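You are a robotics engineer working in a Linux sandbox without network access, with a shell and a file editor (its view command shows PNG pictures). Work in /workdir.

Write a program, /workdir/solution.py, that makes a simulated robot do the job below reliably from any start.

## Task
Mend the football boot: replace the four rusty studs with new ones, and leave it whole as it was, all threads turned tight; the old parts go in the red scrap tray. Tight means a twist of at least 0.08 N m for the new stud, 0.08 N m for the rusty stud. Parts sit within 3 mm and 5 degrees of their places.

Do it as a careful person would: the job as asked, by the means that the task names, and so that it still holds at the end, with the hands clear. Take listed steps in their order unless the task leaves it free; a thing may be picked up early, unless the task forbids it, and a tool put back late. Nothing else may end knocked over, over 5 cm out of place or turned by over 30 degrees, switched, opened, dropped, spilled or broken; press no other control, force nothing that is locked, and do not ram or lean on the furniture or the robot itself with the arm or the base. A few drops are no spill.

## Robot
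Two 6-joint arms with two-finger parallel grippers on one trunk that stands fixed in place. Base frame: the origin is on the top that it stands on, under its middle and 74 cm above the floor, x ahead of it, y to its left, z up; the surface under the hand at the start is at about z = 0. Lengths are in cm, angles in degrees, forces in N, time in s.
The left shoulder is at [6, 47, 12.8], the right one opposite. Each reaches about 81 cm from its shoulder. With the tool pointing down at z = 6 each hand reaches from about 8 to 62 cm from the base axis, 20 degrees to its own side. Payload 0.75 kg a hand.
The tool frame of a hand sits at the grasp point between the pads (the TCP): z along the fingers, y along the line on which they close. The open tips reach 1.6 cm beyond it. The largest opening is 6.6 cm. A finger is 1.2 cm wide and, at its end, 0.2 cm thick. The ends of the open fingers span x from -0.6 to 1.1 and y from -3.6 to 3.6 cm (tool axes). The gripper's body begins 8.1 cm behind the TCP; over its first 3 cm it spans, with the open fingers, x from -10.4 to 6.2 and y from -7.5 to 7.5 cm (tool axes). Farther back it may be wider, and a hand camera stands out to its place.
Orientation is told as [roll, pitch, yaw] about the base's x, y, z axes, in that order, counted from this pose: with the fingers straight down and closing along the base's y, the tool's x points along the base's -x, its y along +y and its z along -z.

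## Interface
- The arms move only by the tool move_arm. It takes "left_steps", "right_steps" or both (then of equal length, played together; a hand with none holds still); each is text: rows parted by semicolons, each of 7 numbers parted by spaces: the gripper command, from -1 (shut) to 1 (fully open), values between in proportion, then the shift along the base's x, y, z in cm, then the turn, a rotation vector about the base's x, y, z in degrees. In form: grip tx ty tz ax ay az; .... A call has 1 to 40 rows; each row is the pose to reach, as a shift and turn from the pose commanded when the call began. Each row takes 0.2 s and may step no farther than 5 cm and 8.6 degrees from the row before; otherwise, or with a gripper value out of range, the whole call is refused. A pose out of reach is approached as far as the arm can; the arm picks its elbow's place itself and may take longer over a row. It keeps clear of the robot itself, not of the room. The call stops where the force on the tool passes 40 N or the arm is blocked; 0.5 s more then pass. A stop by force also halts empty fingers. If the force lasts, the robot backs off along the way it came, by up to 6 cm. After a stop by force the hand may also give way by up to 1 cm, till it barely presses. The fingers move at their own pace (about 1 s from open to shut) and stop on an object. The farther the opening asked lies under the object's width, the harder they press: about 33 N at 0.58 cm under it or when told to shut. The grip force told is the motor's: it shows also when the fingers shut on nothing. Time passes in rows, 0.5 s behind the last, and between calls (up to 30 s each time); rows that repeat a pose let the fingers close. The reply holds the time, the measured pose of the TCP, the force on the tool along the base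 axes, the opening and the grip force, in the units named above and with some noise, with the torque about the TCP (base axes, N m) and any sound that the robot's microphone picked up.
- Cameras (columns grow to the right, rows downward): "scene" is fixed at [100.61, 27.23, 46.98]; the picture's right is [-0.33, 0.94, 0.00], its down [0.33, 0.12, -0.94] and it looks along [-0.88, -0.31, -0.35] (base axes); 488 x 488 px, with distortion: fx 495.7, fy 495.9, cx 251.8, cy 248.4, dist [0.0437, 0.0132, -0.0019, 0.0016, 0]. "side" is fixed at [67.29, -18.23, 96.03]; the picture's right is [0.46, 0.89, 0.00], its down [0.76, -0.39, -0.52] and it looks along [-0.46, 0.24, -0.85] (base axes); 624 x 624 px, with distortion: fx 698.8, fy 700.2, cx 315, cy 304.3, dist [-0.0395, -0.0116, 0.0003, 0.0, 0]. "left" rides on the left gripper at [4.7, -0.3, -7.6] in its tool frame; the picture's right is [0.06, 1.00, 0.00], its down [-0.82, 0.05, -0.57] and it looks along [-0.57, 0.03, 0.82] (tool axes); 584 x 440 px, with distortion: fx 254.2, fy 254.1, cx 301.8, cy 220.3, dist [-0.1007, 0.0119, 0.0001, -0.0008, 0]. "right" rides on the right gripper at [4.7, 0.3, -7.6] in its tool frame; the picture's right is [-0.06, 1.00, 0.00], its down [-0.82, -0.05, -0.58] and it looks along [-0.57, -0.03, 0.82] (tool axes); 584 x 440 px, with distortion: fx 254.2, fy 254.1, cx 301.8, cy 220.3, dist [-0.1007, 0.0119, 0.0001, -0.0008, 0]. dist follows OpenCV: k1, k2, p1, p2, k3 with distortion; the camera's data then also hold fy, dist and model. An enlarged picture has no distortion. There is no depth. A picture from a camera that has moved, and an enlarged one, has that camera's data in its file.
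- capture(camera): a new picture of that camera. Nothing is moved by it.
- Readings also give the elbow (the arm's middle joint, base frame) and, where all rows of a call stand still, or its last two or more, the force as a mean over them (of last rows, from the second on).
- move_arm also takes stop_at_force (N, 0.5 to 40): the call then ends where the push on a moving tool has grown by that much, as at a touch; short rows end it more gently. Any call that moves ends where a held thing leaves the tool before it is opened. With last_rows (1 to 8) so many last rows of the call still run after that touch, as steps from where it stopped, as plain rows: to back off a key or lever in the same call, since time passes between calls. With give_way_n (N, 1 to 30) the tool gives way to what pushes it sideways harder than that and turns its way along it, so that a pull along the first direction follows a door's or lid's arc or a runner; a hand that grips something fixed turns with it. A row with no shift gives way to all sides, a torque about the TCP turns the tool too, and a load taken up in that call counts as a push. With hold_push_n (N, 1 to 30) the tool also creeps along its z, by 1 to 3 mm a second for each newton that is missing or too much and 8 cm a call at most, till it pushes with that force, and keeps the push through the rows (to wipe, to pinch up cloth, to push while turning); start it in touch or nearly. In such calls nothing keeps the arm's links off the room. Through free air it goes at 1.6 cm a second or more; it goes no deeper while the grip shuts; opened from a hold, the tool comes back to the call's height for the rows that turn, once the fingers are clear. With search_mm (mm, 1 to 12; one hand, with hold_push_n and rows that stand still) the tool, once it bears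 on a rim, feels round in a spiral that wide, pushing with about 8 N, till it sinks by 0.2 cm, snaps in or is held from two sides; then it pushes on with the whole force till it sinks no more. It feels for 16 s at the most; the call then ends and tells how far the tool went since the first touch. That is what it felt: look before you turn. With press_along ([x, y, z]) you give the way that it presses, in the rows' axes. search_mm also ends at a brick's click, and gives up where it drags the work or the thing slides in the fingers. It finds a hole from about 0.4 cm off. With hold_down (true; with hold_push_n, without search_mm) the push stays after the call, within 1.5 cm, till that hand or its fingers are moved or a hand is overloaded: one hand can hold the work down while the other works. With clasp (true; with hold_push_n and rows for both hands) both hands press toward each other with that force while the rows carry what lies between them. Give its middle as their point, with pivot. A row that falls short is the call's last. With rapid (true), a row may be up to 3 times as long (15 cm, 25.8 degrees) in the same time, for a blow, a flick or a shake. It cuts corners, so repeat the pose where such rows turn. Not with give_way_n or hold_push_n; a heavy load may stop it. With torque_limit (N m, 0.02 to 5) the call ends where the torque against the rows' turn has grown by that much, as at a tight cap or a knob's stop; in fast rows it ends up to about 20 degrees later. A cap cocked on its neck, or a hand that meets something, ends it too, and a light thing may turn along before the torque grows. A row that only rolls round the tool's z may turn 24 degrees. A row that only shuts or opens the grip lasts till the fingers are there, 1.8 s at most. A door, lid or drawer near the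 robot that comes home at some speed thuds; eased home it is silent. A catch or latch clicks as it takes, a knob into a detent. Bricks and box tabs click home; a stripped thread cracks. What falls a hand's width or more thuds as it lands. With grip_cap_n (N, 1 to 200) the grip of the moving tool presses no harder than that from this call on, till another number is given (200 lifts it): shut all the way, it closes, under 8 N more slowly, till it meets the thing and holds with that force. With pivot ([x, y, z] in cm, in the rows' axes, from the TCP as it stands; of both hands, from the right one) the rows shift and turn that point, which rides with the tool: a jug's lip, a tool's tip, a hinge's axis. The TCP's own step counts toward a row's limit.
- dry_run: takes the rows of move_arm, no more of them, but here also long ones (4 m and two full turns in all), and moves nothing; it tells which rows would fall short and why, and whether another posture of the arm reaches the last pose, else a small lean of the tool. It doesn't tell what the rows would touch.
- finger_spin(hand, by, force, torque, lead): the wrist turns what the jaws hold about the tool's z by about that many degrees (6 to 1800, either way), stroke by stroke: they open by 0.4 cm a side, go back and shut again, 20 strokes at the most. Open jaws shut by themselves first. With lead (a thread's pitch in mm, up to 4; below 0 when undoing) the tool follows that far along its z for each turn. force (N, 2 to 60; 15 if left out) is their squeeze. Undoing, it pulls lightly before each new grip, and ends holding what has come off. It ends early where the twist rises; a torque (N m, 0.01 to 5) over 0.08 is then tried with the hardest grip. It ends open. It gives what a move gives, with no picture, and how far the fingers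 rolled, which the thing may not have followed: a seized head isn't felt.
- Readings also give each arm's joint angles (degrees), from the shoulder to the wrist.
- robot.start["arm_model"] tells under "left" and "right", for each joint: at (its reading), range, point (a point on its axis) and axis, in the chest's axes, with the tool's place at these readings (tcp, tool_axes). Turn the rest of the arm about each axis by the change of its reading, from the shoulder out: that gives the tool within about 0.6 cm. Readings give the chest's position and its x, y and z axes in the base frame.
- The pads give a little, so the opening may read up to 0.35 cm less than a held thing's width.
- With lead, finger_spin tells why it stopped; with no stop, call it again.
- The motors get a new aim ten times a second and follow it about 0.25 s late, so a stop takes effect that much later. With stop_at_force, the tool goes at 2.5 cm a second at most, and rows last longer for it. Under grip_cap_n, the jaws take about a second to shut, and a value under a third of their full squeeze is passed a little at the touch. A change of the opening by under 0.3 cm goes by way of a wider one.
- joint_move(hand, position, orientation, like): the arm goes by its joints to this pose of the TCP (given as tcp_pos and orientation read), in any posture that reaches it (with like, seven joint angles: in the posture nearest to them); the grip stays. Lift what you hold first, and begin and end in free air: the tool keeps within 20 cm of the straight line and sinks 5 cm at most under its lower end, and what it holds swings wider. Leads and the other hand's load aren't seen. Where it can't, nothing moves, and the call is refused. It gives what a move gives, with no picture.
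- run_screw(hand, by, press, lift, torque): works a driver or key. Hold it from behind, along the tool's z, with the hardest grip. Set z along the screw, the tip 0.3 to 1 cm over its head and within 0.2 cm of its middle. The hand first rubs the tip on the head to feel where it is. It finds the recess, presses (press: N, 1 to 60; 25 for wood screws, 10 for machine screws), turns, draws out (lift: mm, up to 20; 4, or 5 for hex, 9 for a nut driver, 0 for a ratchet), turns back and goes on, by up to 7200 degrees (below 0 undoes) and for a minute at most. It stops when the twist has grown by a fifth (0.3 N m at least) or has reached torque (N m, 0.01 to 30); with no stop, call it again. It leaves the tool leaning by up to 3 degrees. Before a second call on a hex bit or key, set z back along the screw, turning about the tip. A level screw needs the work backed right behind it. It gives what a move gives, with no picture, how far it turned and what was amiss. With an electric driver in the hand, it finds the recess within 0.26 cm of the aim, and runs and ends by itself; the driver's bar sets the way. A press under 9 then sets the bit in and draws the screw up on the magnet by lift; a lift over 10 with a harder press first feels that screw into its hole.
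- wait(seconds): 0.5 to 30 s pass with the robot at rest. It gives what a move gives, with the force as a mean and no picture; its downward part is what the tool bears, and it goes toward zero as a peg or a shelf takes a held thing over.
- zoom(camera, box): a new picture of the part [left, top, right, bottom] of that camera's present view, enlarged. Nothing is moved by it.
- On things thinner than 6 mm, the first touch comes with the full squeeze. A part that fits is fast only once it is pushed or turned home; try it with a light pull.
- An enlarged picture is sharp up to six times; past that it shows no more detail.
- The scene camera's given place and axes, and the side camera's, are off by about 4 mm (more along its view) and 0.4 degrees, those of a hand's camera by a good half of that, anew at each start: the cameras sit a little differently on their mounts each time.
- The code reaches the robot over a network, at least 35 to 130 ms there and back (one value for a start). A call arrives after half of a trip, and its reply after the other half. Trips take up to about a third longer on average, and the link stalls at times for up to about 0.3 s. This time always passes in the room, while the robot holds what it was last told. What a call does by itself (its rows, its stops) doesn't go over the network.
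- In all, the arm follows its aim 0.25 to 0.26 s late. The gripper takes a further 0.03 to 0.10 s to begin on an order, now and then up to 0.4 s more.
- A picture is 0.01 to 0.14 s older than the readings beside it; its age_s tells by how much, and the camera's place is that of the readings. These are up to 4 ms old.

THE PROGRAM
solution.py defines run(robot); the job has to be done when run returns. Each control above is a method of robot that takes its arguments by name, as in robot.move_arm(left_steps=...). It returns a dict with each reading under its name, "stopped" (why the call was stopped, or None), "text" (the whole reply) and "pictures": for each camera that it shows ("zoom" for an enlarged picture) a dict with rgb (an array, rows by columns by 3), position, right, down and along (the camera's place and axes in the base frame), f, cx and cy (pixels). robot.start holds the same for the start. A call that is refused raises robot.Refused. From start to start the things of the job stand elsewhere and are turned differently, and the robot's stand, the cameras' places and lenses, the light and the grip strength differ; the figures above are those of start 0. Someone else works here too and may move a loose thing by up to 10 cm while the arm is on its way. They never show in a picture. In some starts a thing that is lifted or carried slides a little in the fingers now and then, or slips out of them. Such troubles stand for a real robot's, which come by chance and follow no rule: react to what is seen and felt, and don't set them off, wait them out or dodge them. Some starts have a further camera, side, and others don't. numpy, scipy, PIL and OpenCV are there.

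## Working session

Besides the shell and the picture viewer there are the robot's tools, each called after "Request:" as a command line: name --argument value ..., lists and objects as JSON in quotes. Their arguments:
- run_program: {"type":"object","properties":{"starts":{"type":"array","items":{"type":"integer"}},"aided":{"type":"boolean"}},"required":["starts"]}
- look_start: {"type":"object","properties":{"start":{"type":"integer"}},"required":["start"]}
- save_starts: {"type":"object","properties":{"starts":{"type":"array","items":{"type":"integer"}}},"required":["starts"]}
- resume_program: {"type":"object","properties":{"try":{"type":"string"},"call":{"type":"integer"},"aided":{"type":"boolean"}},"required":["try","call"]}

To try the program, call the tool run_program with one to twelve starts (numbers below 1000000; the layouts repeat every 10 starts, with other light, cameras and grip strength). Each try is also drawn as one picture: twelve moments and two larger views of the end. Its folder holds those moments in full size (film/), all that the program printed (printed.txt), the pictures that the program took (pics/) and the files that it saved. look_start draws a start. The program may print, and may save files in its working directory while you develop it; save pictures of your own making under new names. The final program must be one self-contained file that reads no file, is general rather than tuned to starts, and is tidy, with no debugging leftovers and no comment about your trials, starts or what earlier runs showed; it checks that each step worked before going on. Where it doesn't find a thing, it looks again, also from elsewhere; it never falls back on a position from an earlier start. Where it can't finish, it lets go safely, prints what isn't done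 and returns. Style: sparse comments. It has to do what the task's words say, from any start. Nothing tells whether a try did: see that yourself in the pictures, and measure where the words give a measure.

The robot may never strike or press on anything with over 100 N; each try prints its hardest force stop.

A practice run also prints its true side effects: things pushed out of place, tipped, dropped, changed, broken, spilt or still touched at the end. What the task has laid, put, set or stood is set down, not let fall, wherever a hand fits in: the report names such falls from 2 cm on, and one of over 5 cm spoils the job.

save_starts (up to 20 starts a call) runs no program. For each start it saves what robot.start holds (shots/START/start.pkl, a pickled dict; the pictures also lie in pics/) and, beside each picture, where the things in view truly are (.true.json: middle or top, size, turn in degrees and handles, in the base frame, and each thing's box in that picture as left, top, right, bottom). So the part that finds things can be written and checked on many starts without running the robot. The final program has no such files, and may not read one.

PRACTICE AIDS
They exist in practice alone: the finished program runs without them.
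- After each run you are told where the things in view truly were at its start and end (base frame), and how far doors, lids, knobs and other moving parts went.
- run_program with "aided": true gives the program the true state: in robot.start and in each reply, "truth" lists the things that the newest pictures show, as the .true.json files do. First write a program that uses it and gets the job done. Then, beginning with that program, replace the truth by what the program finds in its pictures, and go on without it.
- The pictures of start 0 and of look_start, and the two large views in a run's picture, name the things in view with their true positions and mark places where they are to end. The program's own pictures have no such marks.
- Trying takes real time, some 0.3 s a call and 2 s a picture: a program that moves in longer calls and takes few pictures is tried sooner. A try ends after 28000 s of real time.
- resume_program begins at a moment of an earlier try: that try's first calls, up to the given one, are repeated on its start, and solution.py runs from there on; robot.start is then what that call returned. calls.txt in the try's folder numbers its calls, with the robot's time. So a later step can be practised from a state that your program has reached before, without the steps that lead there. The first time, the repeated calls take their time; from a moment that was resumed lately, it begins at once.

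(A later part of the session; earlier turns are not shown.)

View /workdir/v/m.png

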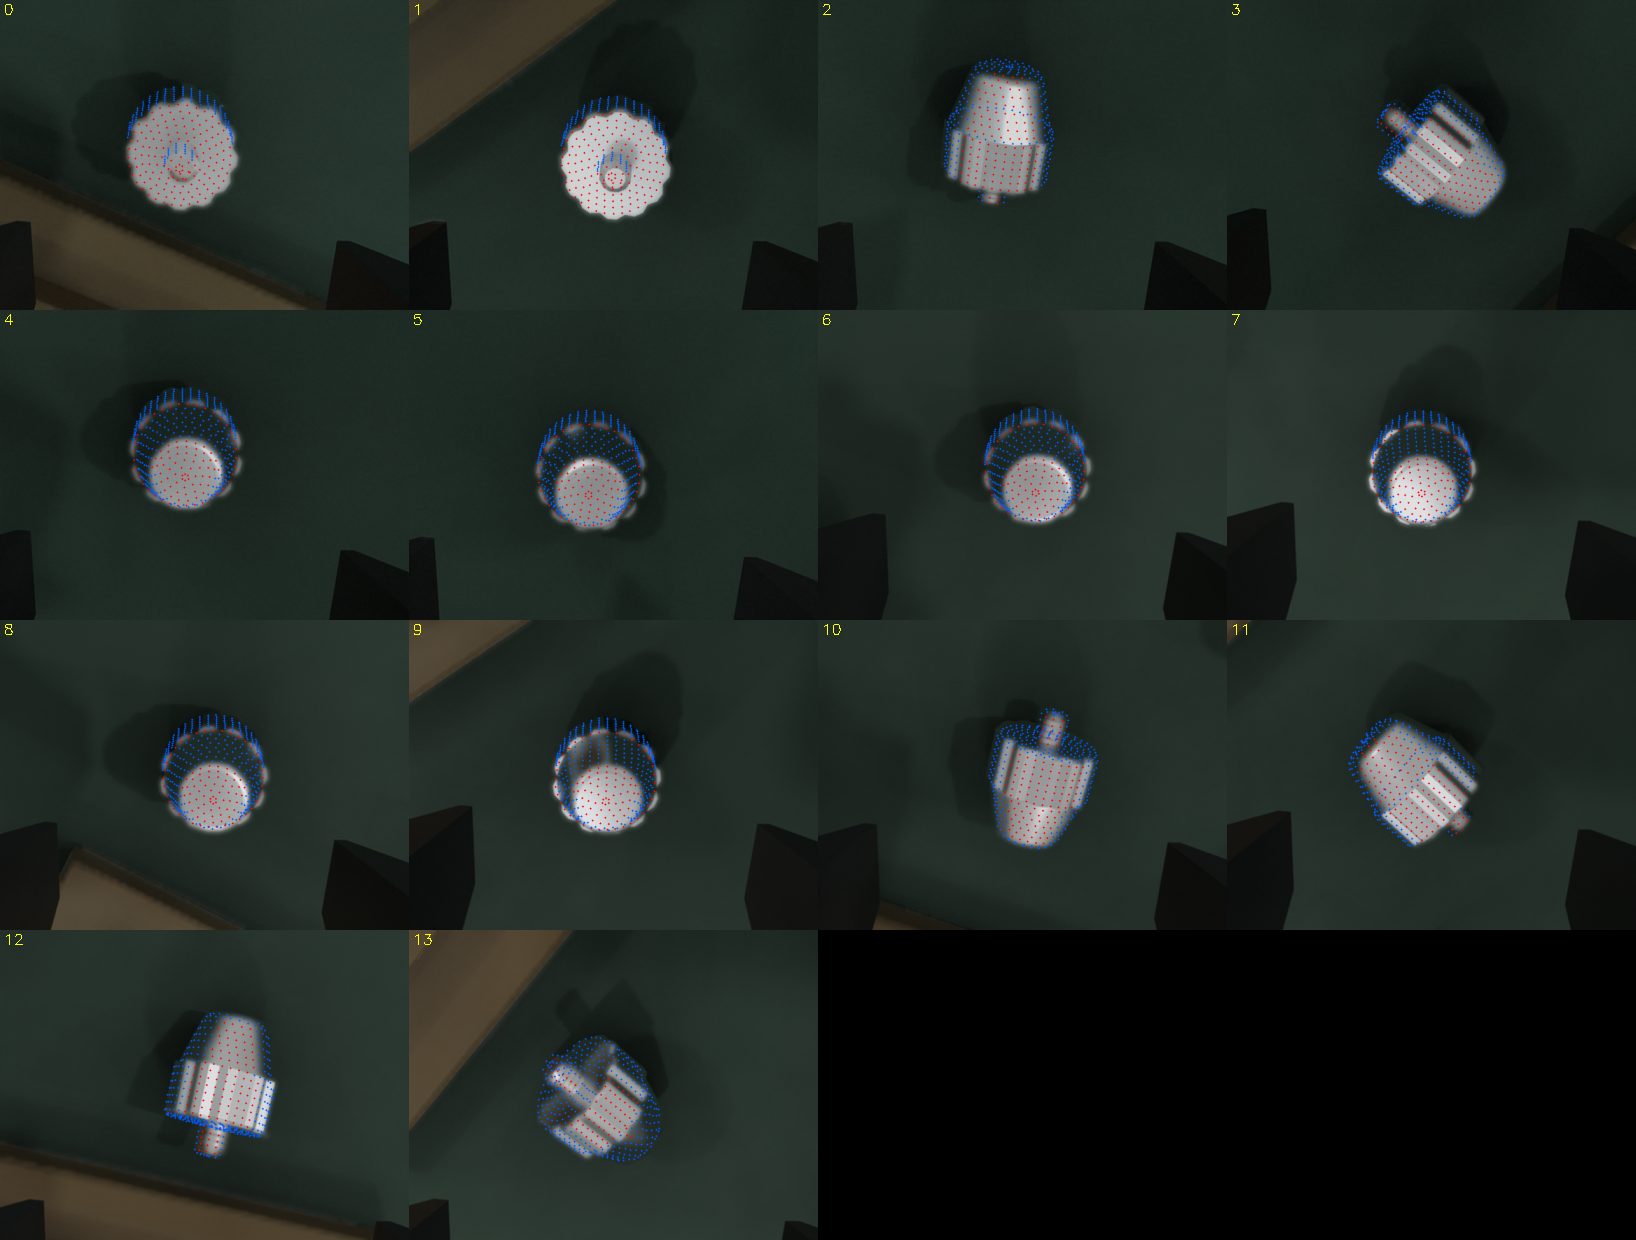

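```bash
cd /workdir; ls; ls src dev runs | head -100; cat src/a_geom.py src/b_arm.py
```

```text
dev
pics
runs
shots
solution.py
src
start0
v
dev:
a2.py
a3.py
a4.py
a5.py
arm0.py
ba.pkl
ba.py
ba2.py
base.py
cam.py
devlog.py
e1.py
e10.py
e11.py
e12.py
e2.py
e3.py
e4.py
e5.py
e6.py
e7.py
e8.py
e9.py
kin.py
lib.py
mont.py
st0.py
t1.py
t2.py
t3.py
x1.py

runs:
002_start4
003_start0
003_start2
004_start0
005_start0
006_start0
007_start0
008_start0
009_start0
010_start0
011_start0
012_start0
013_start0
014_start0
015_start0
016_start18
016_start4

src:
a_geom.py
b_arm.py
c_boot.py
d_stud.py
"""Replaces the rusty studs of a football boot with new ones, using the two hand cameras."""
import itertools

import cv2
import numpy as np
from scipy import ndimage
from scipy.optimize import least_squares, minimize
from scipy.spatial.transform import Rotation

UP = np.array([0.0, 0.0, 1.0])
TOOL_DOWN = np.diag([-1.0, 1.0, -1.0])
TIP = 1.6


class Trouble(Exception):
    """A step did not work out."""


def unit(v):
    v = np.asarray(v, float)
    return v / np.maximum(np.linalg.norm(v, axis=-1, keepdims=True), 1e-9)


def turn(vector):
    return Rotation.from_rotvec(np.array(vector, float), degrees=True).as_matrix()


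def turn_vector(R):
    return Rotation.from_matrix(R).as_rotvec(degrees=True)


def about(axis, degrees):
    """Rotation matrices about the base axis 0, 1 or 2."""
    a = np.radians(degrees)
    i, j = (axis + 1) % 3, (axis + 2) % 3
    R = np.zeros(np.shape(a) + (3, 3))
    R[..., axis, axis] = 1
    R[..., i, i] = R[..., j, j] = np.cos(a)
    R[..., j, i] = np.sin(a)
    R[..., i, j] = -np.sin(a)
    return R


def wrap(degrees):
    return (degrees + 180) % 360 - 180


def tool_frame(heading, pitch=0.0, roll=0.0):
    """Fingers down with the camera facing `heading`, then tipped about the tool's y and x."""
    return about(2, heading) @ TOOL_DOWN @ about(1, pitch) @ about(0, roll)


class Chain:
    """Kinematics of one arm: waist, shoulder, elbow, forearm roll, wrist pitch, wrist roll."""
    JOINTS = [0, 1, 3, 4, 5, 6]
    UPPER, FORE, HAND = np.array([5.955, 0.0, 30.0]), 30.0, 19.98

    def __init__(self, start, hand):
        model = start['arm_model'][hand]
        self.axes = Rotation.from_matrix(np.array(start['chest axes'], float).T).as_matrix()
        self.shoulder = np.array(start['chest position'], float) + self.axes @ model['point'][1]
        self.sign = np.array([np.sign(model['axis'][0][2]), 1, 1] * 2)[[0, 1, 2, 0, 1, 0]]
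        self.limits = np.array(model['range'], float)[self.JOINTS]

    def links(self, q):
        a = np.asarray(q, float) * self.sign
        upper = self.axes @ about(2, a[..., 0]) @ about(1, a[..., 1])
        fore = upper @ about(1, a[..., 2])
        R = fore @ about(2, a[..., 3]) @ about(1, a[..., 4]) @ about(2, a[..., 5])
        elbow = self.shoulder + upper @ self.UPPER
        wrist = elbow + fore[..., 2] * self.FORE
        return elbow, wrist, wrist + R[..., 2] * self.HAND, R

    def pose(self, q):
        return self.links(q)[2:]

    def jacobian(self, q):
        p, R = self.pose(q + np.vstack([np.zeros(6), 0.01 * np.eye(6)]))
        return np.hstack([p[1:] - p[0], turn_vector(R[1:] @ R[0].T)]).T / 0.01

    def solve(self, p, R):
        """Joint angles for poses; the elbow angle is NaN out of reach."""
        w = (p - R[..., 2] * self.HAND - self.shoulder) @ self.axes
        upper, kink = np.linalg.norm(self.UPPER), np.arctan2(self.UPPER[0], self.UPPER[2])
        c = ((w ** 2).sum(-1) - upper ** 2 - self.FORE ** 2) / (2 * upper * self.FORE)
        bend = np.arccos(np.clip(c, -1, 1))
        slope = np.arctan2(np.hypot(w[..., 0], w[..., 1]), w[..., 2])
        slope = slope - np.arctan2(self.FORE * np.sin(bend), upper + self.FORE * np.cos(bend))
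        a = [np.degrees(x) for x in (np.arctan2(w[..., 1], w[..., 0]), slope - kink, bend + kink)]
        M = np.swapaxes(self.axes @ about(2, a[0]) @ about(1, a[1] + a[2]), -1, -2) @ R
        s = np.where(M[..., 0, 2] < 0, -1, 1)
        a += [np.degrees(x) for x in (np.arctan2(s * M[..., 1, 2], s * M[..., 0, 2]),
                                      s * np.arccos(np.clip(M[..., 2, 2], -1, 1)),
                                      np.arctan2(s * M[..., 2, 1], -s * M[..., 2, 0]))]
        a[2] = np.where(c > 1, np.nan, a[2])
        return np.stack(a, -1) * self.sign


def block(x, y, z, step=2.4):
    sides = [np.linspace(a, b, int(np.ceil((b - a) / step)) + 1) for a, b in (x, y, z)]
    points = np.array(list(itertools.product(*sides)))
    return points[sum(np.isin(points[:, i], s[[0, -1]]) for i, s in enumerate(sides)) > 0]


BODY = np.vstack([block((-3.8, 4.4), (-7.6, 7.6), (-11.3, -8.1), 3.2), block((5.5, 7.5), (-1, 1), (-9.6, -7.2)),
                  block((-11.8, -4), (-2.6, 2.6), (-15.5, -10.6), 5.2), block((-3.3, 3.3), (-3.3, 3.3), (-23, -14), 4.5)])


def finger_points(gap):
    points = []
    for d in (0, 0.7, 1.5, 2.4, 3.5, 4.8, 6.2, 8):
        half, thick = 0.6 + 0.4 * d if d < 7 else 2.3, min(0.2 + 0.36 * d, 2.2)
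        points += [(x * half, s * (gap / 2 + t), TIP - d) for x in (-1, 0, 1) for s in (-1, 1) for t in (0, thick)]
    return np.array(points)


def box(xy, yaw, half_x, half_y, low, high):
    return np.array([xy[0], xy[1], (low + high) / 2, yaw, half_x, half_y, (high - low) / 2])


def box_distance(points, boxes):
    """Distance of each point to the nearest box; below zero inside."""
    nearest = np.full(points.shape[:-1], np.inf)
    for b in boxes:
        d = np.abs((points - b[:3]) @ about(2, b[3])) - b[4:]
        nearest = np.minimum(nearest, np.linalg.norm(np.maximum(d, 0), axis=-1) + np.minimum(d.max(-1), 0))
    return nearest


class Arm:
    """One arm, with the corrections that turn its readings into true poses."""
    BAND = np.array([0.2, 1.0, 0.7, 0.3, 0.35, 0.3])

    def __init__(self, robot, hand):
        self.robot, self.hand = robot, hand
        self.chain = Chain(robot.start, hand)
        self.errors = np.zeros(15)  # joint offsets, shift of the base, shift and turn of the camera
        self.gap_asked = 6.6
        self.read(robot.start)
        self.command = self.q + self.sag(self.q)
        self.lens = robot.start['pictures'][hand]
        p, R = self.chain.pose(np.array(robot.start['arm_model'][hand]['at'])[Chain.JOINTS])
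        position, axes = picture_pose(self.lens)
        self.mount = R.T @ (position - p), R.T @ axes

    def read(self, reply):
        self.reply = reply
        self.gap = reply[self.hand + '_finger_gap']
        R = Rotation.from_euler('xyz', reply[self.hand + '_orientation'], degrees=True).as_matrix()
        q = np.array(reply[self.hand + '_joint angles'], float)[Chain.JOINTS]
        self.q = self.refine(q, reply[self.hand + '_tcp_pos'], R @ TOOL_DOWN, 0.04)
        self.p, self.R = self.pose(self.q)

    def refine(self, q, p, R, spread):
        """Sharpens rounded joint angles with a pose that was read with them."""
        p0, R0 = self.chain.pose(q)
        weight = np.repeat([1 / 0.015, 1 / 0.04], 3)
        A = np.vstack([self.chain.jacobian(q) * weight[:, None], np.eye(6) / spread])
        b = np.r_[np.r_[p - p0, turn_vector(R @ R0.T)] * weight, np.zeros(6)]
        return q + np.linalg.lstsq(A, b, rcond=None)[0]

    def pose(self, q, errors=None):
        errors = self.errors if errors is None else errors
        p, R = self.chain.pose(q + errors[:6])
        return p + errors[6:9], R

    def camera(self, q, errors=None):
        errors = self.errors if errors is None else errors
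        p, R = self.pose(q, errors)
        return p + R @ (self.mount[0] + errors[9:12]), R @ turn(errors[12:]) @ self.mount[1]

    def solve(self, p, R):
        return self.chain.solve(p - self.errors[6:9], R) - self.errors[:6]

    def slack(self, q):
        """Degrees left to the joint limits, a stretched elbow or a straight wrist."""
        limits = self.chain.limits
        room = np.minimum(q - limits[:, 0], limits[:, 1] - q).min(-1) - 3
        others = [q[..., 2] - 22, np.abs(q[..., 4]) - 12, 80 - np.abs(q[..., 3])]
        return np.nan_to_num(np.min([room] + others, axis=0), nan=-99)

    def clearance(self, q, boxes, gap=None):
        elbow, wrist, p, R = self.chain.links(q + self.errors[:6])
        fingers = finger_points(self.gap_asked if gap is None else gap)
        hand = p[..., None, :] + np.vstack([fingers, BODY]) @ np.swapaxes(R, -1, -2)
        fore = wrist[..., None, :] + np.linspace(0, 1, 9)[:, None] * (elbow - wrist)[..., None, :]
        points = np.concatenate([hand, fore], -2) + self.errors[6:9]
        margin = np.repeat([0, 0.6, 4.5], [len(fingers), len(BODY), 9])
        return (np.minimum(box_distance(points, boxes), points[..., 2] + 0.3) - margin).min(-1)

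    def sag(self, q):
        """How far the command must lead each joint to carry the arm's weight."""
        elbow, wrist, p, _ = self.chain.links(q)
        out = unit((wrist - self.chain.shoulder) * [1, 1, 0])
        reach = ((elbow + wrist + p) / 3 - self.chain.shoulder) @ out
        return np.array([0, -0.028 * reach, -0.008 * ((wrist + p) / 2 - elbow) @ out, 0, 0, 0])

    def send(self, q):
        q = np.clip(q, self.chain.limits[:, 0] + 1, self.chain.limits[:, 1] - 1)
        p, R = self.chain.pose(q)
        angles = Rotation.from_matrix(R @ TOOL_DOWN).as_euler('xyz', degrees=True)
        before = self.q
        try:
            self.read(self.robot.joint_move(hand=self.hand, position=p.tolist(), orientation=angles.tolist(),
                                            like=np.insert(q, 2, 0).tolist()))
        except self.robot.Refused as refusal:
            raise Trouble(f'the {self.hand} arm cannot go there: {refusal}')
        self.command = q
        LOG.append(('send', self.hand, before, q, self.q, self.reply['time_s'], self.reply['stopped'], self.reply[self.hand + '_contact_force']))  # DEV
        if self.reply['stopped']:
            self.command = self.q
            raise Trouble(f'the {self.hand} arm {self.reply["stopped"]}')

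    def go(self, q):
        self.send(q + self.sag(q) + np.clip(2 * (q - self.q), -1, 1) * self.BAND * 0.6)

    def travel(self, goal, boxes):
        """Goes to a posture, raising the shoulder at either end as far as the way needs it."""
        ends = np.array([self.q, goal])
        wanted = min(1.5, self.clearance(ends, boxes).min() - 0.2)
        best = -np.inf, None
        for lifts in sorted(itertools.product((0, 6, 14, 26, 42), repeat=2), key=sum):
            raised = ends - np.outer(lifts, [0, 1, 0, 0, 0, 0])
            way = [self.q, raised[0], raised[1], goal]
            middle = self.clearance(np.linspace(way[1], way[2], 40), boxes)
            allowed = 6 * np.minimum(np.linspace(0, 1, 40), np.linspace(1, 0, 40))
            room = min(self.clearance(np.linspace(way[:3:2], way[1::2], 10), boxes).min(),
                       (middle - np.minimum(allowed, 1.5) * (np.abs(way[1] - way[2])[:5].max() > 8)).min())
            if room > best[0]:
                best = room, way
            if room >= wanted:
                break
        if best[0] < min(wanted, 0):
            raise Trouble(f'no clear way for the {self.hand} arm')
        for a, b in zip(best[1], best[1][1:]):
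            if np.any(a != b):
                self.go(b)

    def settle(self, p, R, across=0.07, height=0.12, angle=1.0, tries=10):
        """Works the tool against the joints' friction until it truly stands at this pose."""
        weight = 1 / np.array([across, across, height, angle, angle, 2 * angle])
        push = np.full(6, 0.7)
        last = np.zeros(6)
        for _ in range(tries):
            error = np.r_[p - self.p, turn_vector(R @ self.R.T)] * weight
            LOG.append(('settle', _, error / weight))  # DEV
            if max(np.hypot(*error[:2]), abs(error[2]), np.linalg.norm(error[3:])) < 1:
                break
            A = np.vstack([self.chain.jacobian(self.q + self.errors[:6]) * weight[:, None],
                           np.diag([0.3, 2.0, 0.6, 0.6, 0.3, 0.3])])
            step = np.linalg.lstsq(A, np.r_[error, np.zeros(6)], rcond=None)[0]
            step[np.abs(step) < [0.025, 0.15, 0.06, 0.1, 0.06, 0.3]] = 0
            push = np.where(step * last > 0.5 * last ** 2, push + 0.2, np.where(step * last < 0, 0.6, push))
            self.send(self.q + self.sag(self.q) + step + np.sign(step) * self.BAND * push)
            last = step
        self.rest()

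    def rest(self):
        """Centres the command in the friction, so that the arm does not creep."""
        self.send(self.q + self.sag(self.q))

    def rows(self, moves, **options):
        grip = self.gap_asked / 3.3 - 1
        text = '; '.join(' '.join(f'{v:.4f}' for v in (grip, *row)) for row in moves)
        self.read(self.robot.move_arm(**{self.hand + '_steps': text}, **options))
        return self.reply['stopped']

    def grip(self, gap, **options):
        self.gap_asked = gap
        self.rows([np.zeros(6)], **options)

    def look(self, point=None, radius=None):
        """A picture from the hand's camera, enlarged round a point if one is given."""
        if point is None:
            picture = self.robot.capture(camera=self.hand)
            picture, TRUTH[:] = picture['pictures'][self.hand], picture.get('truth', [])  # DEV
        else:
            whole = View(self.lens, self, self.q)
            size = np.array([whole.width, whole.height])
            half = np.clip(radius * whole.f[0] / np.linalg.norm(point - whole.p), 37, 200) * size / size[1]
            centre = np.clip(whole.project(point), half + 1, size - half - 1)
            frame = np.r_[centre - half, centre + half].round().astype(int).tolist()
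            picture = self.robot.zoom(camera=self.hand, box=frame)
            picture, TRUTH[:] = picture['pictures']['zoom'], picture.get('truth', [])  # DEV
        position, axes = picture_pose(picture)
        R = axes @ self.mount[1].T
        q = self.refine(self.q, position - R @ self.mount[0], R, 0.1)
        keep(self, picture, q)  # DEV
        return View(picture, self, q)


def picture_pose(picture):
    axes = np.array([picture['right'], picture['down'], picture['along']], float).T
    return np.array(picture['position'], float), Rotation.from_matrix(axes).as_matrix()


class View:
    """A hand camera's picture and the posture in which it was taken."""

    def __init__(self, picture, arm, q):
        self.arm, self.q, self.gap = arm, q, arm.gap
        self.rgb = picture['rgb']
        self.height, self.width = self.rgb.shape[:2]
        self.f = np.array([picture['f'], picture.get('fy', picture['f'])], float)
        self.centre = np.array([picture['cx'], picture['cy']], float)
        self.dist = np.array(picture.get('dist', np.zeros(5)), float)
        self.place()

    def place(self, errors=None):
        self.p, self.R = self.arm.camera(self.q, errors)

    def distort(self, xy):
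        k1, k2, p1, p2, k3 = self.dist
        x, y = xy[..., 0], xy[..., 1]
        r2 = np.minimum(x * x + y * y, 3.5)
        g = 1 + r2 * (k1 + r2 * (k2 + r2 * k3))
        return np.stack([x * g + 2 * p1 * x * y + p2 * (r2 + 2 * x * x),
                         y * g + p1 * (r2 + 2 * y * y) + 2 * p2 * x * y], -1)

    def project(self, points):
        d = (points - self.p) @ self.R
        return self.distort(d[..., :2] / np.maximum(d[..., 2:], 1e-2)) * self.f + self.centre

    def inside(self, uv, border=0):
        return ((uv >= border) & (uv < np.array([self.width, self.height]) - 1 - border)).all(-1)

    def rays(self, uv):
        """Directions of pixels, in the camera's axes."""
        seen = (np.asarray(uv, float) - self.centre) / self.f
        xy = seen.copy()
        for _ in range(12):
            xy += seen - self.distort(xy)
        return np.concatenate([xy, np.ones_like(xy[..., :1])], -1)

    def on_level(self, uv, z):
        d = self.rays(uv) @ self.R.T
        return self.p + d * (z - self.p[2]) / np.minimum(d[..., 2:], -1e-3)
```

```bash
cd /workdir; cat src/c_boot.py src/d_stud.py
```

```text
# The boot in its own frame, heel towards +y.
SOLE_Z, SEAT_Z = 14.03, 14.5
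INLAY = np.array([(-1.79, 0.31), (1.99, 0.31), (1.09, 4.62), (1.69, 8.3), (-1.58, 8.3), (-0.89, 4.61)])
SEATS = np.array([(-2.25, 10.5), (2.35, 10.5), (-3.2, -1.9), (3.5, -1.9), (-3.0, -7.5), (2.9, -7.5)])
SOLE = np.array([(0, -14.2), (3, -12), (4.7, -7.5), (5, -3), (3.8, 5), (3.8, 10.5), (2.5, 13.3), (0, 14.2),
                 (-2.5, 13.3), (-3.8, 10.5), (-3.6, 5), (-4.8, -3), (-4.7, -7.5), (-3, -12)])
# Stud outlines as (radius, height over the middle of the collar).
NEW_SHAPE = np.array([(0, -0.9), (0.23, -0.9), (0.23, -0.4), (0.86, -0.4), (0.86, 0.4), (0.8, 0.4), (0.55, 1.18),
                      (0.43, 1.3), (0, 1.3)])
RUSTY_SHAPE = np.array([(0, -0.9), (0.23, -0.9), (0.23, -0.4), (0.86, -0.4), (0.86, 0.4), (0.8, 0.4), (0.7, 0.78),
                        (0.58, 0.88), (0, 0.88)])
RING = 0.46


def circle(n):
    a = np.linspace(0, 2 * np.pi, n, endpoint=False)
    return np.c_[np.cos(a), np.sin(a), np.zeros(n)]


def sample(image, uv):
    flat = np.clip(uv, -9, 9999).reshape(-1, 2).astype(np.float32)
    grid = np.resize(flat, (-(-len(flat) // 1024), 1024, 2))
    values = cv2.remap(image, grid, None, cv2.INTER_LINEAR)
    return values.reshape((-1,) + image.shape[2:])[:len(flat)].reshape(uv.shape[:-1] + image.shape[2:])


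def unhidden(view, holding=False):
    """1 for the pixels that the fingers, or a stud between them, do not cover."""
    p, R = view.arm.pose(view.q)
    points = finger_points(view.gap)
    parts = [points[(points[:, 1] * side > 0) & (points[:, 2] < near) & (points[:, 2] > far)]
             for side in (-1, 1) for near, far in ((2, -3.5), (-3, -9))]
    if holding:
        parts.append(block((-1.1, 1.1), (-1, 1), (0, 2)))
    mask = np.zeros((view.height, view.width), np.uint8)
    for part in parts:
        cv2.fillConvexPoly(mask, cv2.convexHull(view.project(p + part @ R.T).clip(-2e4, 2e4).astype(np.int32)), 1)
    return (cv2.distanceTransform(1 - mask, cv2.DIST_L2, 3) > 0.025 * view.f[0]).astype(np.float32)


def top_view(view, image, z, corner, size, step):
    """The picture as it lies on a level plane; rows run along x, columns along y."""
    x, y = np.meshgrid(*[corner[i] + step * np.arange(int(size[i] / step)) for i in (0, 1)], indexing='ij')
    points = np.stack([x, y, np.full_like(x, z)], -1)
    rays = unit(points - view.p)
    seen = (rays @ view.R[:, 2] > 0.5) & (rays[..., 2] < -0.35)
    return sample(image, view.project(points)) * seen.reshape(seen.shape + (1,) * (image.ndim - 2))


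def place_points(pose, points):
    """Points of the boot in the base frame; a pose is x, y, z and a turn about the middle of the sole."""
    middle = SOLE_Z * UP
    return (points - middle) @ turn(pose[3:]).T + middle + pose[:3]


def spot_boot(view, yaws, holding=False):
    """Rough pose of the boot from its blue inlay and pale sole, or None."""
    rgb = cv2.GaussianBlur(view.rgb.astype(np.float32), (0, 0), 1)
    r, g, b = np.moveaxis(rgb, -1, 0)
    blue = (b > 1.35 * r) & (b > 1.2 * g) & (b > 50)
    pale = (rgb.min(-1) > 0.72 * rgb.max(-1)) & (g > 0.55 * np.percentile(g, 99))
    maps = np.dstack([blue, pale, ~blue & ~pale]).astype(np.float32) * unhidden(view, holding)[..., None]
    step, corner, half = 0.3, np.array([-10.0, -45.0]), 57
    top = top_view(view, maps, SOLE_Z, corner, (90, 90), step)
    best = 0, None
    for yaw in yaws:
        sole, inlay = [cv2.fillPoly(np.zeros((2 * half + 1,) * 2, np.float32), [np.int32(
            16 * ((outline @ about(2, yaw)[:2, :2].T)[:, ::-1] / step + half))], 1, shift=4) for outline in (SOLE, INLAY)]
        rim = cv2.dilate(sole, np.ones((9, 9))) - sole
        pattern = np.dstack([8 * inlay - 2 * sole, 0.4 * sole - 3 * inlay - 0.6 * rim, 0.3 * rim - 0.4 * sole - 3 * inlay])
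        _, score, _, (column, row) = cv2.minMaxLoc(cv2.matchTemplate(top, pattern.astype(np.float32), cv2.TM_CCORR))
        blue_area = (top[row:, column:][:2 * half + 1, :2 * half + 1, 0] * inlay).sum() * step ** 2
        if score > best[0] and blue_area > 4:
            best = score, np.r_[corner + step * (np.array([row, column]) + half), 0, 0, 0, yaw]
    return best[1]


def outline_marks(view, pose, states):
    """Edge points of the inlay, the rusty studs and the empty sockets: place, outward direction, colour channel."""
    t = np.linspace(0.12, 0.88, 7)[:, None, None]
    corners = np.c_[INLAY, np.full(6, SOLE_Z)]
    sides = np.roll(corners, -1, 0) - corners
    points = [(corners + t * sides).reshape(-1, 3)]
    tangents = [np.tile(sides, (7, 1))]
    kinds = [0] * 42
    ring = circle(12)
    for seat, state in zip(SEATS, states):
        if state == 'empty':
            points.append(np.r_[seat, SEAT_Z] + RING * ring)
            tangents.append(np.cross(UP, ring))
            kinds += [2] * 12
    points, tangents = np.vstack(points), np.vstack(tangents)
    along = unit(view.project(place_points(pose, points + 0.01 * tangents)) - view.project(place_points(pose, points)))
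    normals = along[:, ::-1] * [-1, 1]
    hull = np.vstack([radius * circle(48) + (height + 0.4) * UP for radius, height in RUSTY_SHAPE[[3, 4, 6, 7]]])
    for seat, state in zip(SEATS, states):
        if state == 'rusty':
            solid = np.r_[seat, SEAT_Z] + hull
            outermost = (view.project(place_points(pose, solid)) @ ring[:, :2].T).argmax(0)
            points, normals = np.vstack([points, solid[outermost]]), np.vstack([normals, ring[:, :2]])
            kinds += [1] * 12
    return points, normals, np.array(kinds)


def find_edges(view, channels, free, pose, states, reach):
    """Where those edges lie in the picture, within `reach` pixels of where they are expected."""
    points, normals, kinds = outline_marks(view, pose, states)
    world = place_points(pose, points)
    offsets = np.arange(-reach - 2.5, reach + 2.6, 0.5)
    uv = view.project(world)[:, None] + offsets[:, None] * normals[:, None]
    profile = sample(channels, uv)[np.arange(len(kinds)), :, kinds]
    drop = ndimage.correlate1d(profile, np.array([1, 2, 3, 2, 0, -2, -3, -2, -1]) / 8)[:, 4:-4]
    k = drop.argmax(1).clip(1, drop.shape[1] - 2)
    a, b, c = [drop[np.arange(len(k)), k + i] for i in (-1, 0, 1)]
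    shift = offsets[k + 4] + 0.25 * (c - a) / np.maximum(2 * b - a - c, 1e-6)
    found = view.project(world) + shift[:, None] * normals
    visible = (sample(free, found) > 0.99) & view.inside(found, 5) & (unit(world - view.p) @ view.R[:, 2] > 0.55)
    good = visible & (b >= np.maximum(a, c)) & (b > np.array([0.1, 0.035, 0.1])[kinds])
    return points[good], normals[good], found[good], kinds[good], good.sum() / max(visible.sum(), 1)


def edge_errors(view, pose):
    points, normals, found, kinds, _ = view.edges
    miss = ((view.project(place_points(pose, points)) - found) * normals).sum(1) - 0.4 * (kinds < 2)
    return miss / np.array([0.3, 0.6, 0.3])[kinds]


def fit_view(view, guess, states, holding=False):
    """Fits the boot to one picture and keeps the edges found in the view; False if it does not match."""
    rgb = view.rgb.astype(np.float32)
    uv = view.project(place_points(guess, np.c_[block((-2.5, 2.5), (-11, 12), (0, 0), 1)[:, :2], np.full(144, SOLE_Z)]))
    colours = sample(rgb * unhidden(view, holding)[..., None], uv)
    colours = colours[colours.min(1) >= 0.7 * colours.min(1).max()]
    view.white = np.maximum(np.median(colours, 0), 1)
    r, g, b = np.moveaxis(rgb / view.white, -1, 0)
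    channels = np.dstack([b - r, r - np.maximum(g, b), -b]).astype(np.float32)
    free, pose = unhidden(view, holding), guess
    for reach in (10, 6, 3, 2):
        view.edges = find_edges(view, channels, free, pose, states, reach)
        pose = least_squares(lambda x: np.r_[edge_errors(view, x) / reach, (x - guess) / [1, 1, 0.5, 2, 2, 3]],
                             pose, loss='cauchy', max_nfev=12).x
    view.boot = pose
    close = np.abs(edge_errors(view, pose)) < 3
    return close.sum() >= 22 and close.mean() * view.edges[4] > 0.65


def seat_states(views, pose):
    """'rusty', 'new' or 'empty' for each seat, by the colours seen at its middle."""
    votes = np.zeros((len(SEATS), 3))
    for view in views:
        rgb = view.rgb.astype(np.float32) / view.white
        free = unhidden(view)
        for i, seat in enumerate(SEATS):
            top, ring = [view.project(place_points(pose, np.r_[seat, z] + 0.38 * circle(12))) for z in (15.2, SEAT_Z)]
            if sample(free, np.vstack([top, ring])).min() > 0.99:
                r, g, b = np.median(sample(rgb, top), 0)
                rusty = r > 1.35 * g
                r, g, b = np.median(sample(rgb, ring), 0)
                votes[i, 0 if rusty else 2 if g > 1.3 * b and r > g else 1] += 1
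    return [('rusty', 'new', 'empty')[v.argmax()] if v.any() else None for v in votes]


def calibrate(arm, views):
    """Finds the arm's joint offsets and camera mount from pictures of the boot; returns its pose and the misfit."""
    spread = np.r_[4, 1.5, 1.5, 4, 4, 4, 0.4, 0.4, 0.3, 0.25, 0.25, 0.25, 0.3, 0.3, 0.3]

    def boot(x):
        return np.r_[x[15:17], 0, 0, 0, x[17]]

    def errors(x):
        for view in views:
            view.place(x[:15])
        drift = (arm.pose(postures, x[:15])[0] - arm.chain.pose(postures)[0]).mean(0)
        return np.concatenate([edge_errors(view, boot(x)) / 3 for view in views] + [x[:15] / spread, drift[:2] / 0.4])

    postures = np.array([view.q for view in views])
    x = np.r_[arm.errors, np.median([view.boot[[0, 1, 5]] for view in views], 0)]
    for loss in ('linear', 'soft_l1'):
        x = least_squares(errors, x, loss=loss, f_scale=2, x_scale='jac', max_nfev=25).x
    arm.errors = x[:15]
    errors(x)
    arm.read(arm.reply)
    return boot(x), np.array([np.median(np.abs(edge_errors(view, boot(x)))) for view in views])


def surface(shape, step=0.11):
    """Points, normals and areas that cover a stud."""
    points, normals, areas = [], [], []
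    for a, b in zip(shape, shape[1:]):
        length = np.linalg.norm(b - a)
        rings = max(1, round(length / step))
        for t in (np.arange(rings) + 0.5) / rings:
            radius, height = a + t * (b - a)
            ring = circle(max(6, int(5 * radius / step)))
            points.append(radius * ring + height * UP)
            normals.append(((b - a)[1] * ring - (b - a)[0] * UP) / length)
            areas.append(np.full(len(ring), 2 * np.pi * radius * length / rings / len(ring)))
    return np.vstack(points), np.vstack(normals), np.concatenate(areas)


SURFACES = {'new': surface(NEW_SHAPE), 'rusty': surface(RUSTY_SHAPE)}


def axis_of(tilt, heading):
    return about(2, heading) @ about(1, tilt) @ UP


class Stud:
    """A loose stud: the middle of its collar and its axis from pin to tip."""

    def __init__(self, kind, centre, axis=UP, match=0.0):
        self.kind, self.centre, self.axis, self.match = kind, np.array(centre, float), np.array(axis, float), match
        self.failures = 0

    @property
    def tilt(self):
        return np.degrees(np.arccos(np.clip(self.axis[2], -1, 1)))


def likeness(view, kind, blur=1.0):
    """From 0 to 1, how much each pixel looks like bare steel or like rust."""
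    r, g, b = np.moveaxis(cv2.GaussianBlur(view.rgb.astype(np.float32), (0, 0), blur) / view.arm.white + 0.01, -1, 0)
    if kind == 'rusty':
        return (np.clip((r / g - 1.3) / 0.25, 0, 1) * np.clip((r - g) / 0.03, 0, 1)).astype(np.float32)
    green = g > 1.12 * np.maximum(r, b) * 0.97
    mat = [np.median(c[green]) if green.mean() > 0.05 else v for c, v in ((r / g, 0.7), (g, 0.5))]
    grey = (np.minimum(r, b) / np.maximum(np.maximum(r, g), b / 1.1) - mat[0] - 0.04) / (0.91 - mat[0])
    return (np.clip(grey, 0, 1) * np.clip((g / mat[1] - 0.42) / 0.15, 0, 1)).astype(np.float32)


def appearance(view, kind, centre, axis):
    """Where the stud's visible facets lie in a picture, how large they are, and how well they show."""
    points, normals, areas = SURFACES[kind]
    side = unit(np.cross(axis, [0.31, 0.47, 0.83]) + 1e-9)
    R = np.column_stack([side, np.cross(axis, side), axis])
    eye = (view.p - centre) @ R
    sight = points - eye
    distance = np.linalg.norm(sight, axis=1)
    facing = -(sight * normals).sum(1) / distance
    through = points + sight * ((-0.4 - points[:, 2]) / sight[:, 2])[:, None]
    behind_collar = (points[:, 2] < -0.41) & (eye[2] > -0.4) & (np.hypot(*through[:, :2].T) < 0.88)
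    keep = (facing > 0) & ~behind_collar
    shows = np.ones(keep.sum())
    if kind == 'new':
        # Polished steel looks grey only where it mirrors the room; elsewhere it mirrors the mat.
        mirrored = (sight / distance[:, None] + 2 * facing[:, None] * normals)[keep] @ R[2]
        shows = 1 / (1 + np.exp(-mirrored / 0.13))
    size = (areas * facing / distance ** 2)[keep] * (eye @ eye)
    world = centre + points[keep] @ R.T
    return world, size * np.linalg.norm(view.p - view.focus) ** 2 / (eye @ eye), shows


def stud_score(views, kind, centre, axis):
    """How much of the pictures a stud in this pose explains, and the most that it could."""
    score = most = 0
    for view in views:
        world, size, shows = appearance(view, kind, centre, axis)
        seen, free = sample(view.evidence, view.project(world)).T
        score += (size * free * shows * (2 * seen - shows)).sum()
        most += (size * free * shows ** 2).sum()
    return score / len(views), most / len(views)


def gather_evidence(views, kind, near):
    for view in views:
        view.focus = near
        blur = 0.04 * view.f[0] / np.linalg.norm(near - view.p)
        view.evidence = np.dstack([cv2.GaussianBlur(likeness(view, kind), (0, 0), blur), unhidden(view)])


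def best_pose(views, kind, pose, start, scale):
    """Maximises the score over the parameters of `pose`, which gives centre, axis and a penalty."""
    def cost(x):
        centre, axis, penalty = pose(x)
        return penalty - stud_score(views, kind, centre, axis)[0]

    simplex = np.vstack([start, start + np.diag(scale)])
    result = minimize(cost, start, method='Nelder-Mead', options=dict(initial_simplex=simplex, xatol=0.01, fatol=1e-3))
    centre, axis, _ = pose(result.x)
    score, most = stud_score(views, kind, centre, axis)
    return -result.fun, Stud(kind, centre, axis, score / max(most, 0.5))


def fit_stud(views, kind, near):
    """The pose of the stud lying near a point, from enlarged pictures taken from different sides."""
    gather_evidence(views, kind, near)
    step, half = 0.1, 2.2
    blobs = np.array([np.mean([cv2.GaussianBlur(top_view(
        view, np.prod(view.evidence, -1), z, near[:2] - half, (2 * half,) * 2, step), (0, 0), 4) ** 0.5 for view in views], 0)
        for z in near[2] + np.arange(-0.5, 2.6, 0.25)])
    level, row, column = np.unravel_index(blobs.argmax(), blobs.shape)
    blob = near + [row * step - half, column * step - half, level * 0.25 - 0.5]
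    guesses = []
    for tilt, heading in [(0, 0), (180, 0)] + list(itertools.product((90, 111), range(0, 360, 20))):
        axis = axis_of(tilt, heading)
        parts = [appearance(view, kind, blob, axis) for view in views]
        centre = 2 * blob - np.mean([(size * shows) @ world / (size * shows).sum() for world, size, shows in parts], 0)
        guesses.append((stud_score(views, kind, centre, axis)[0], tilt, heading, centre))
    fits = []
    for tilt in (0, 90, 111, 180):
        ranked = sorted((g for g in guesses if g[1] == tilt), key=lambda g: -g[0])
        opposite = [g for g in ranked if abs(wrap(g[2] - ranked[0][2])) > 100][:1]
        for _, _, heading, centre in ranked[:1] + opposite:
            fits.append(best_pose(views, kind, lambda x: (x[:3], axis_of(tilt, 100 * x[3]), 0),
                                  np.r_[centre, heading / 100], [0.15, 0.15, 0.3, 0.1]))
    fits.sort(key=lambda fit: -fit[0])
    LOG.append(('fit', [(round(s, 2), round(f.tilt)) for s, f in fits[:4]]))  # DEV
    return fits[0][1]
```

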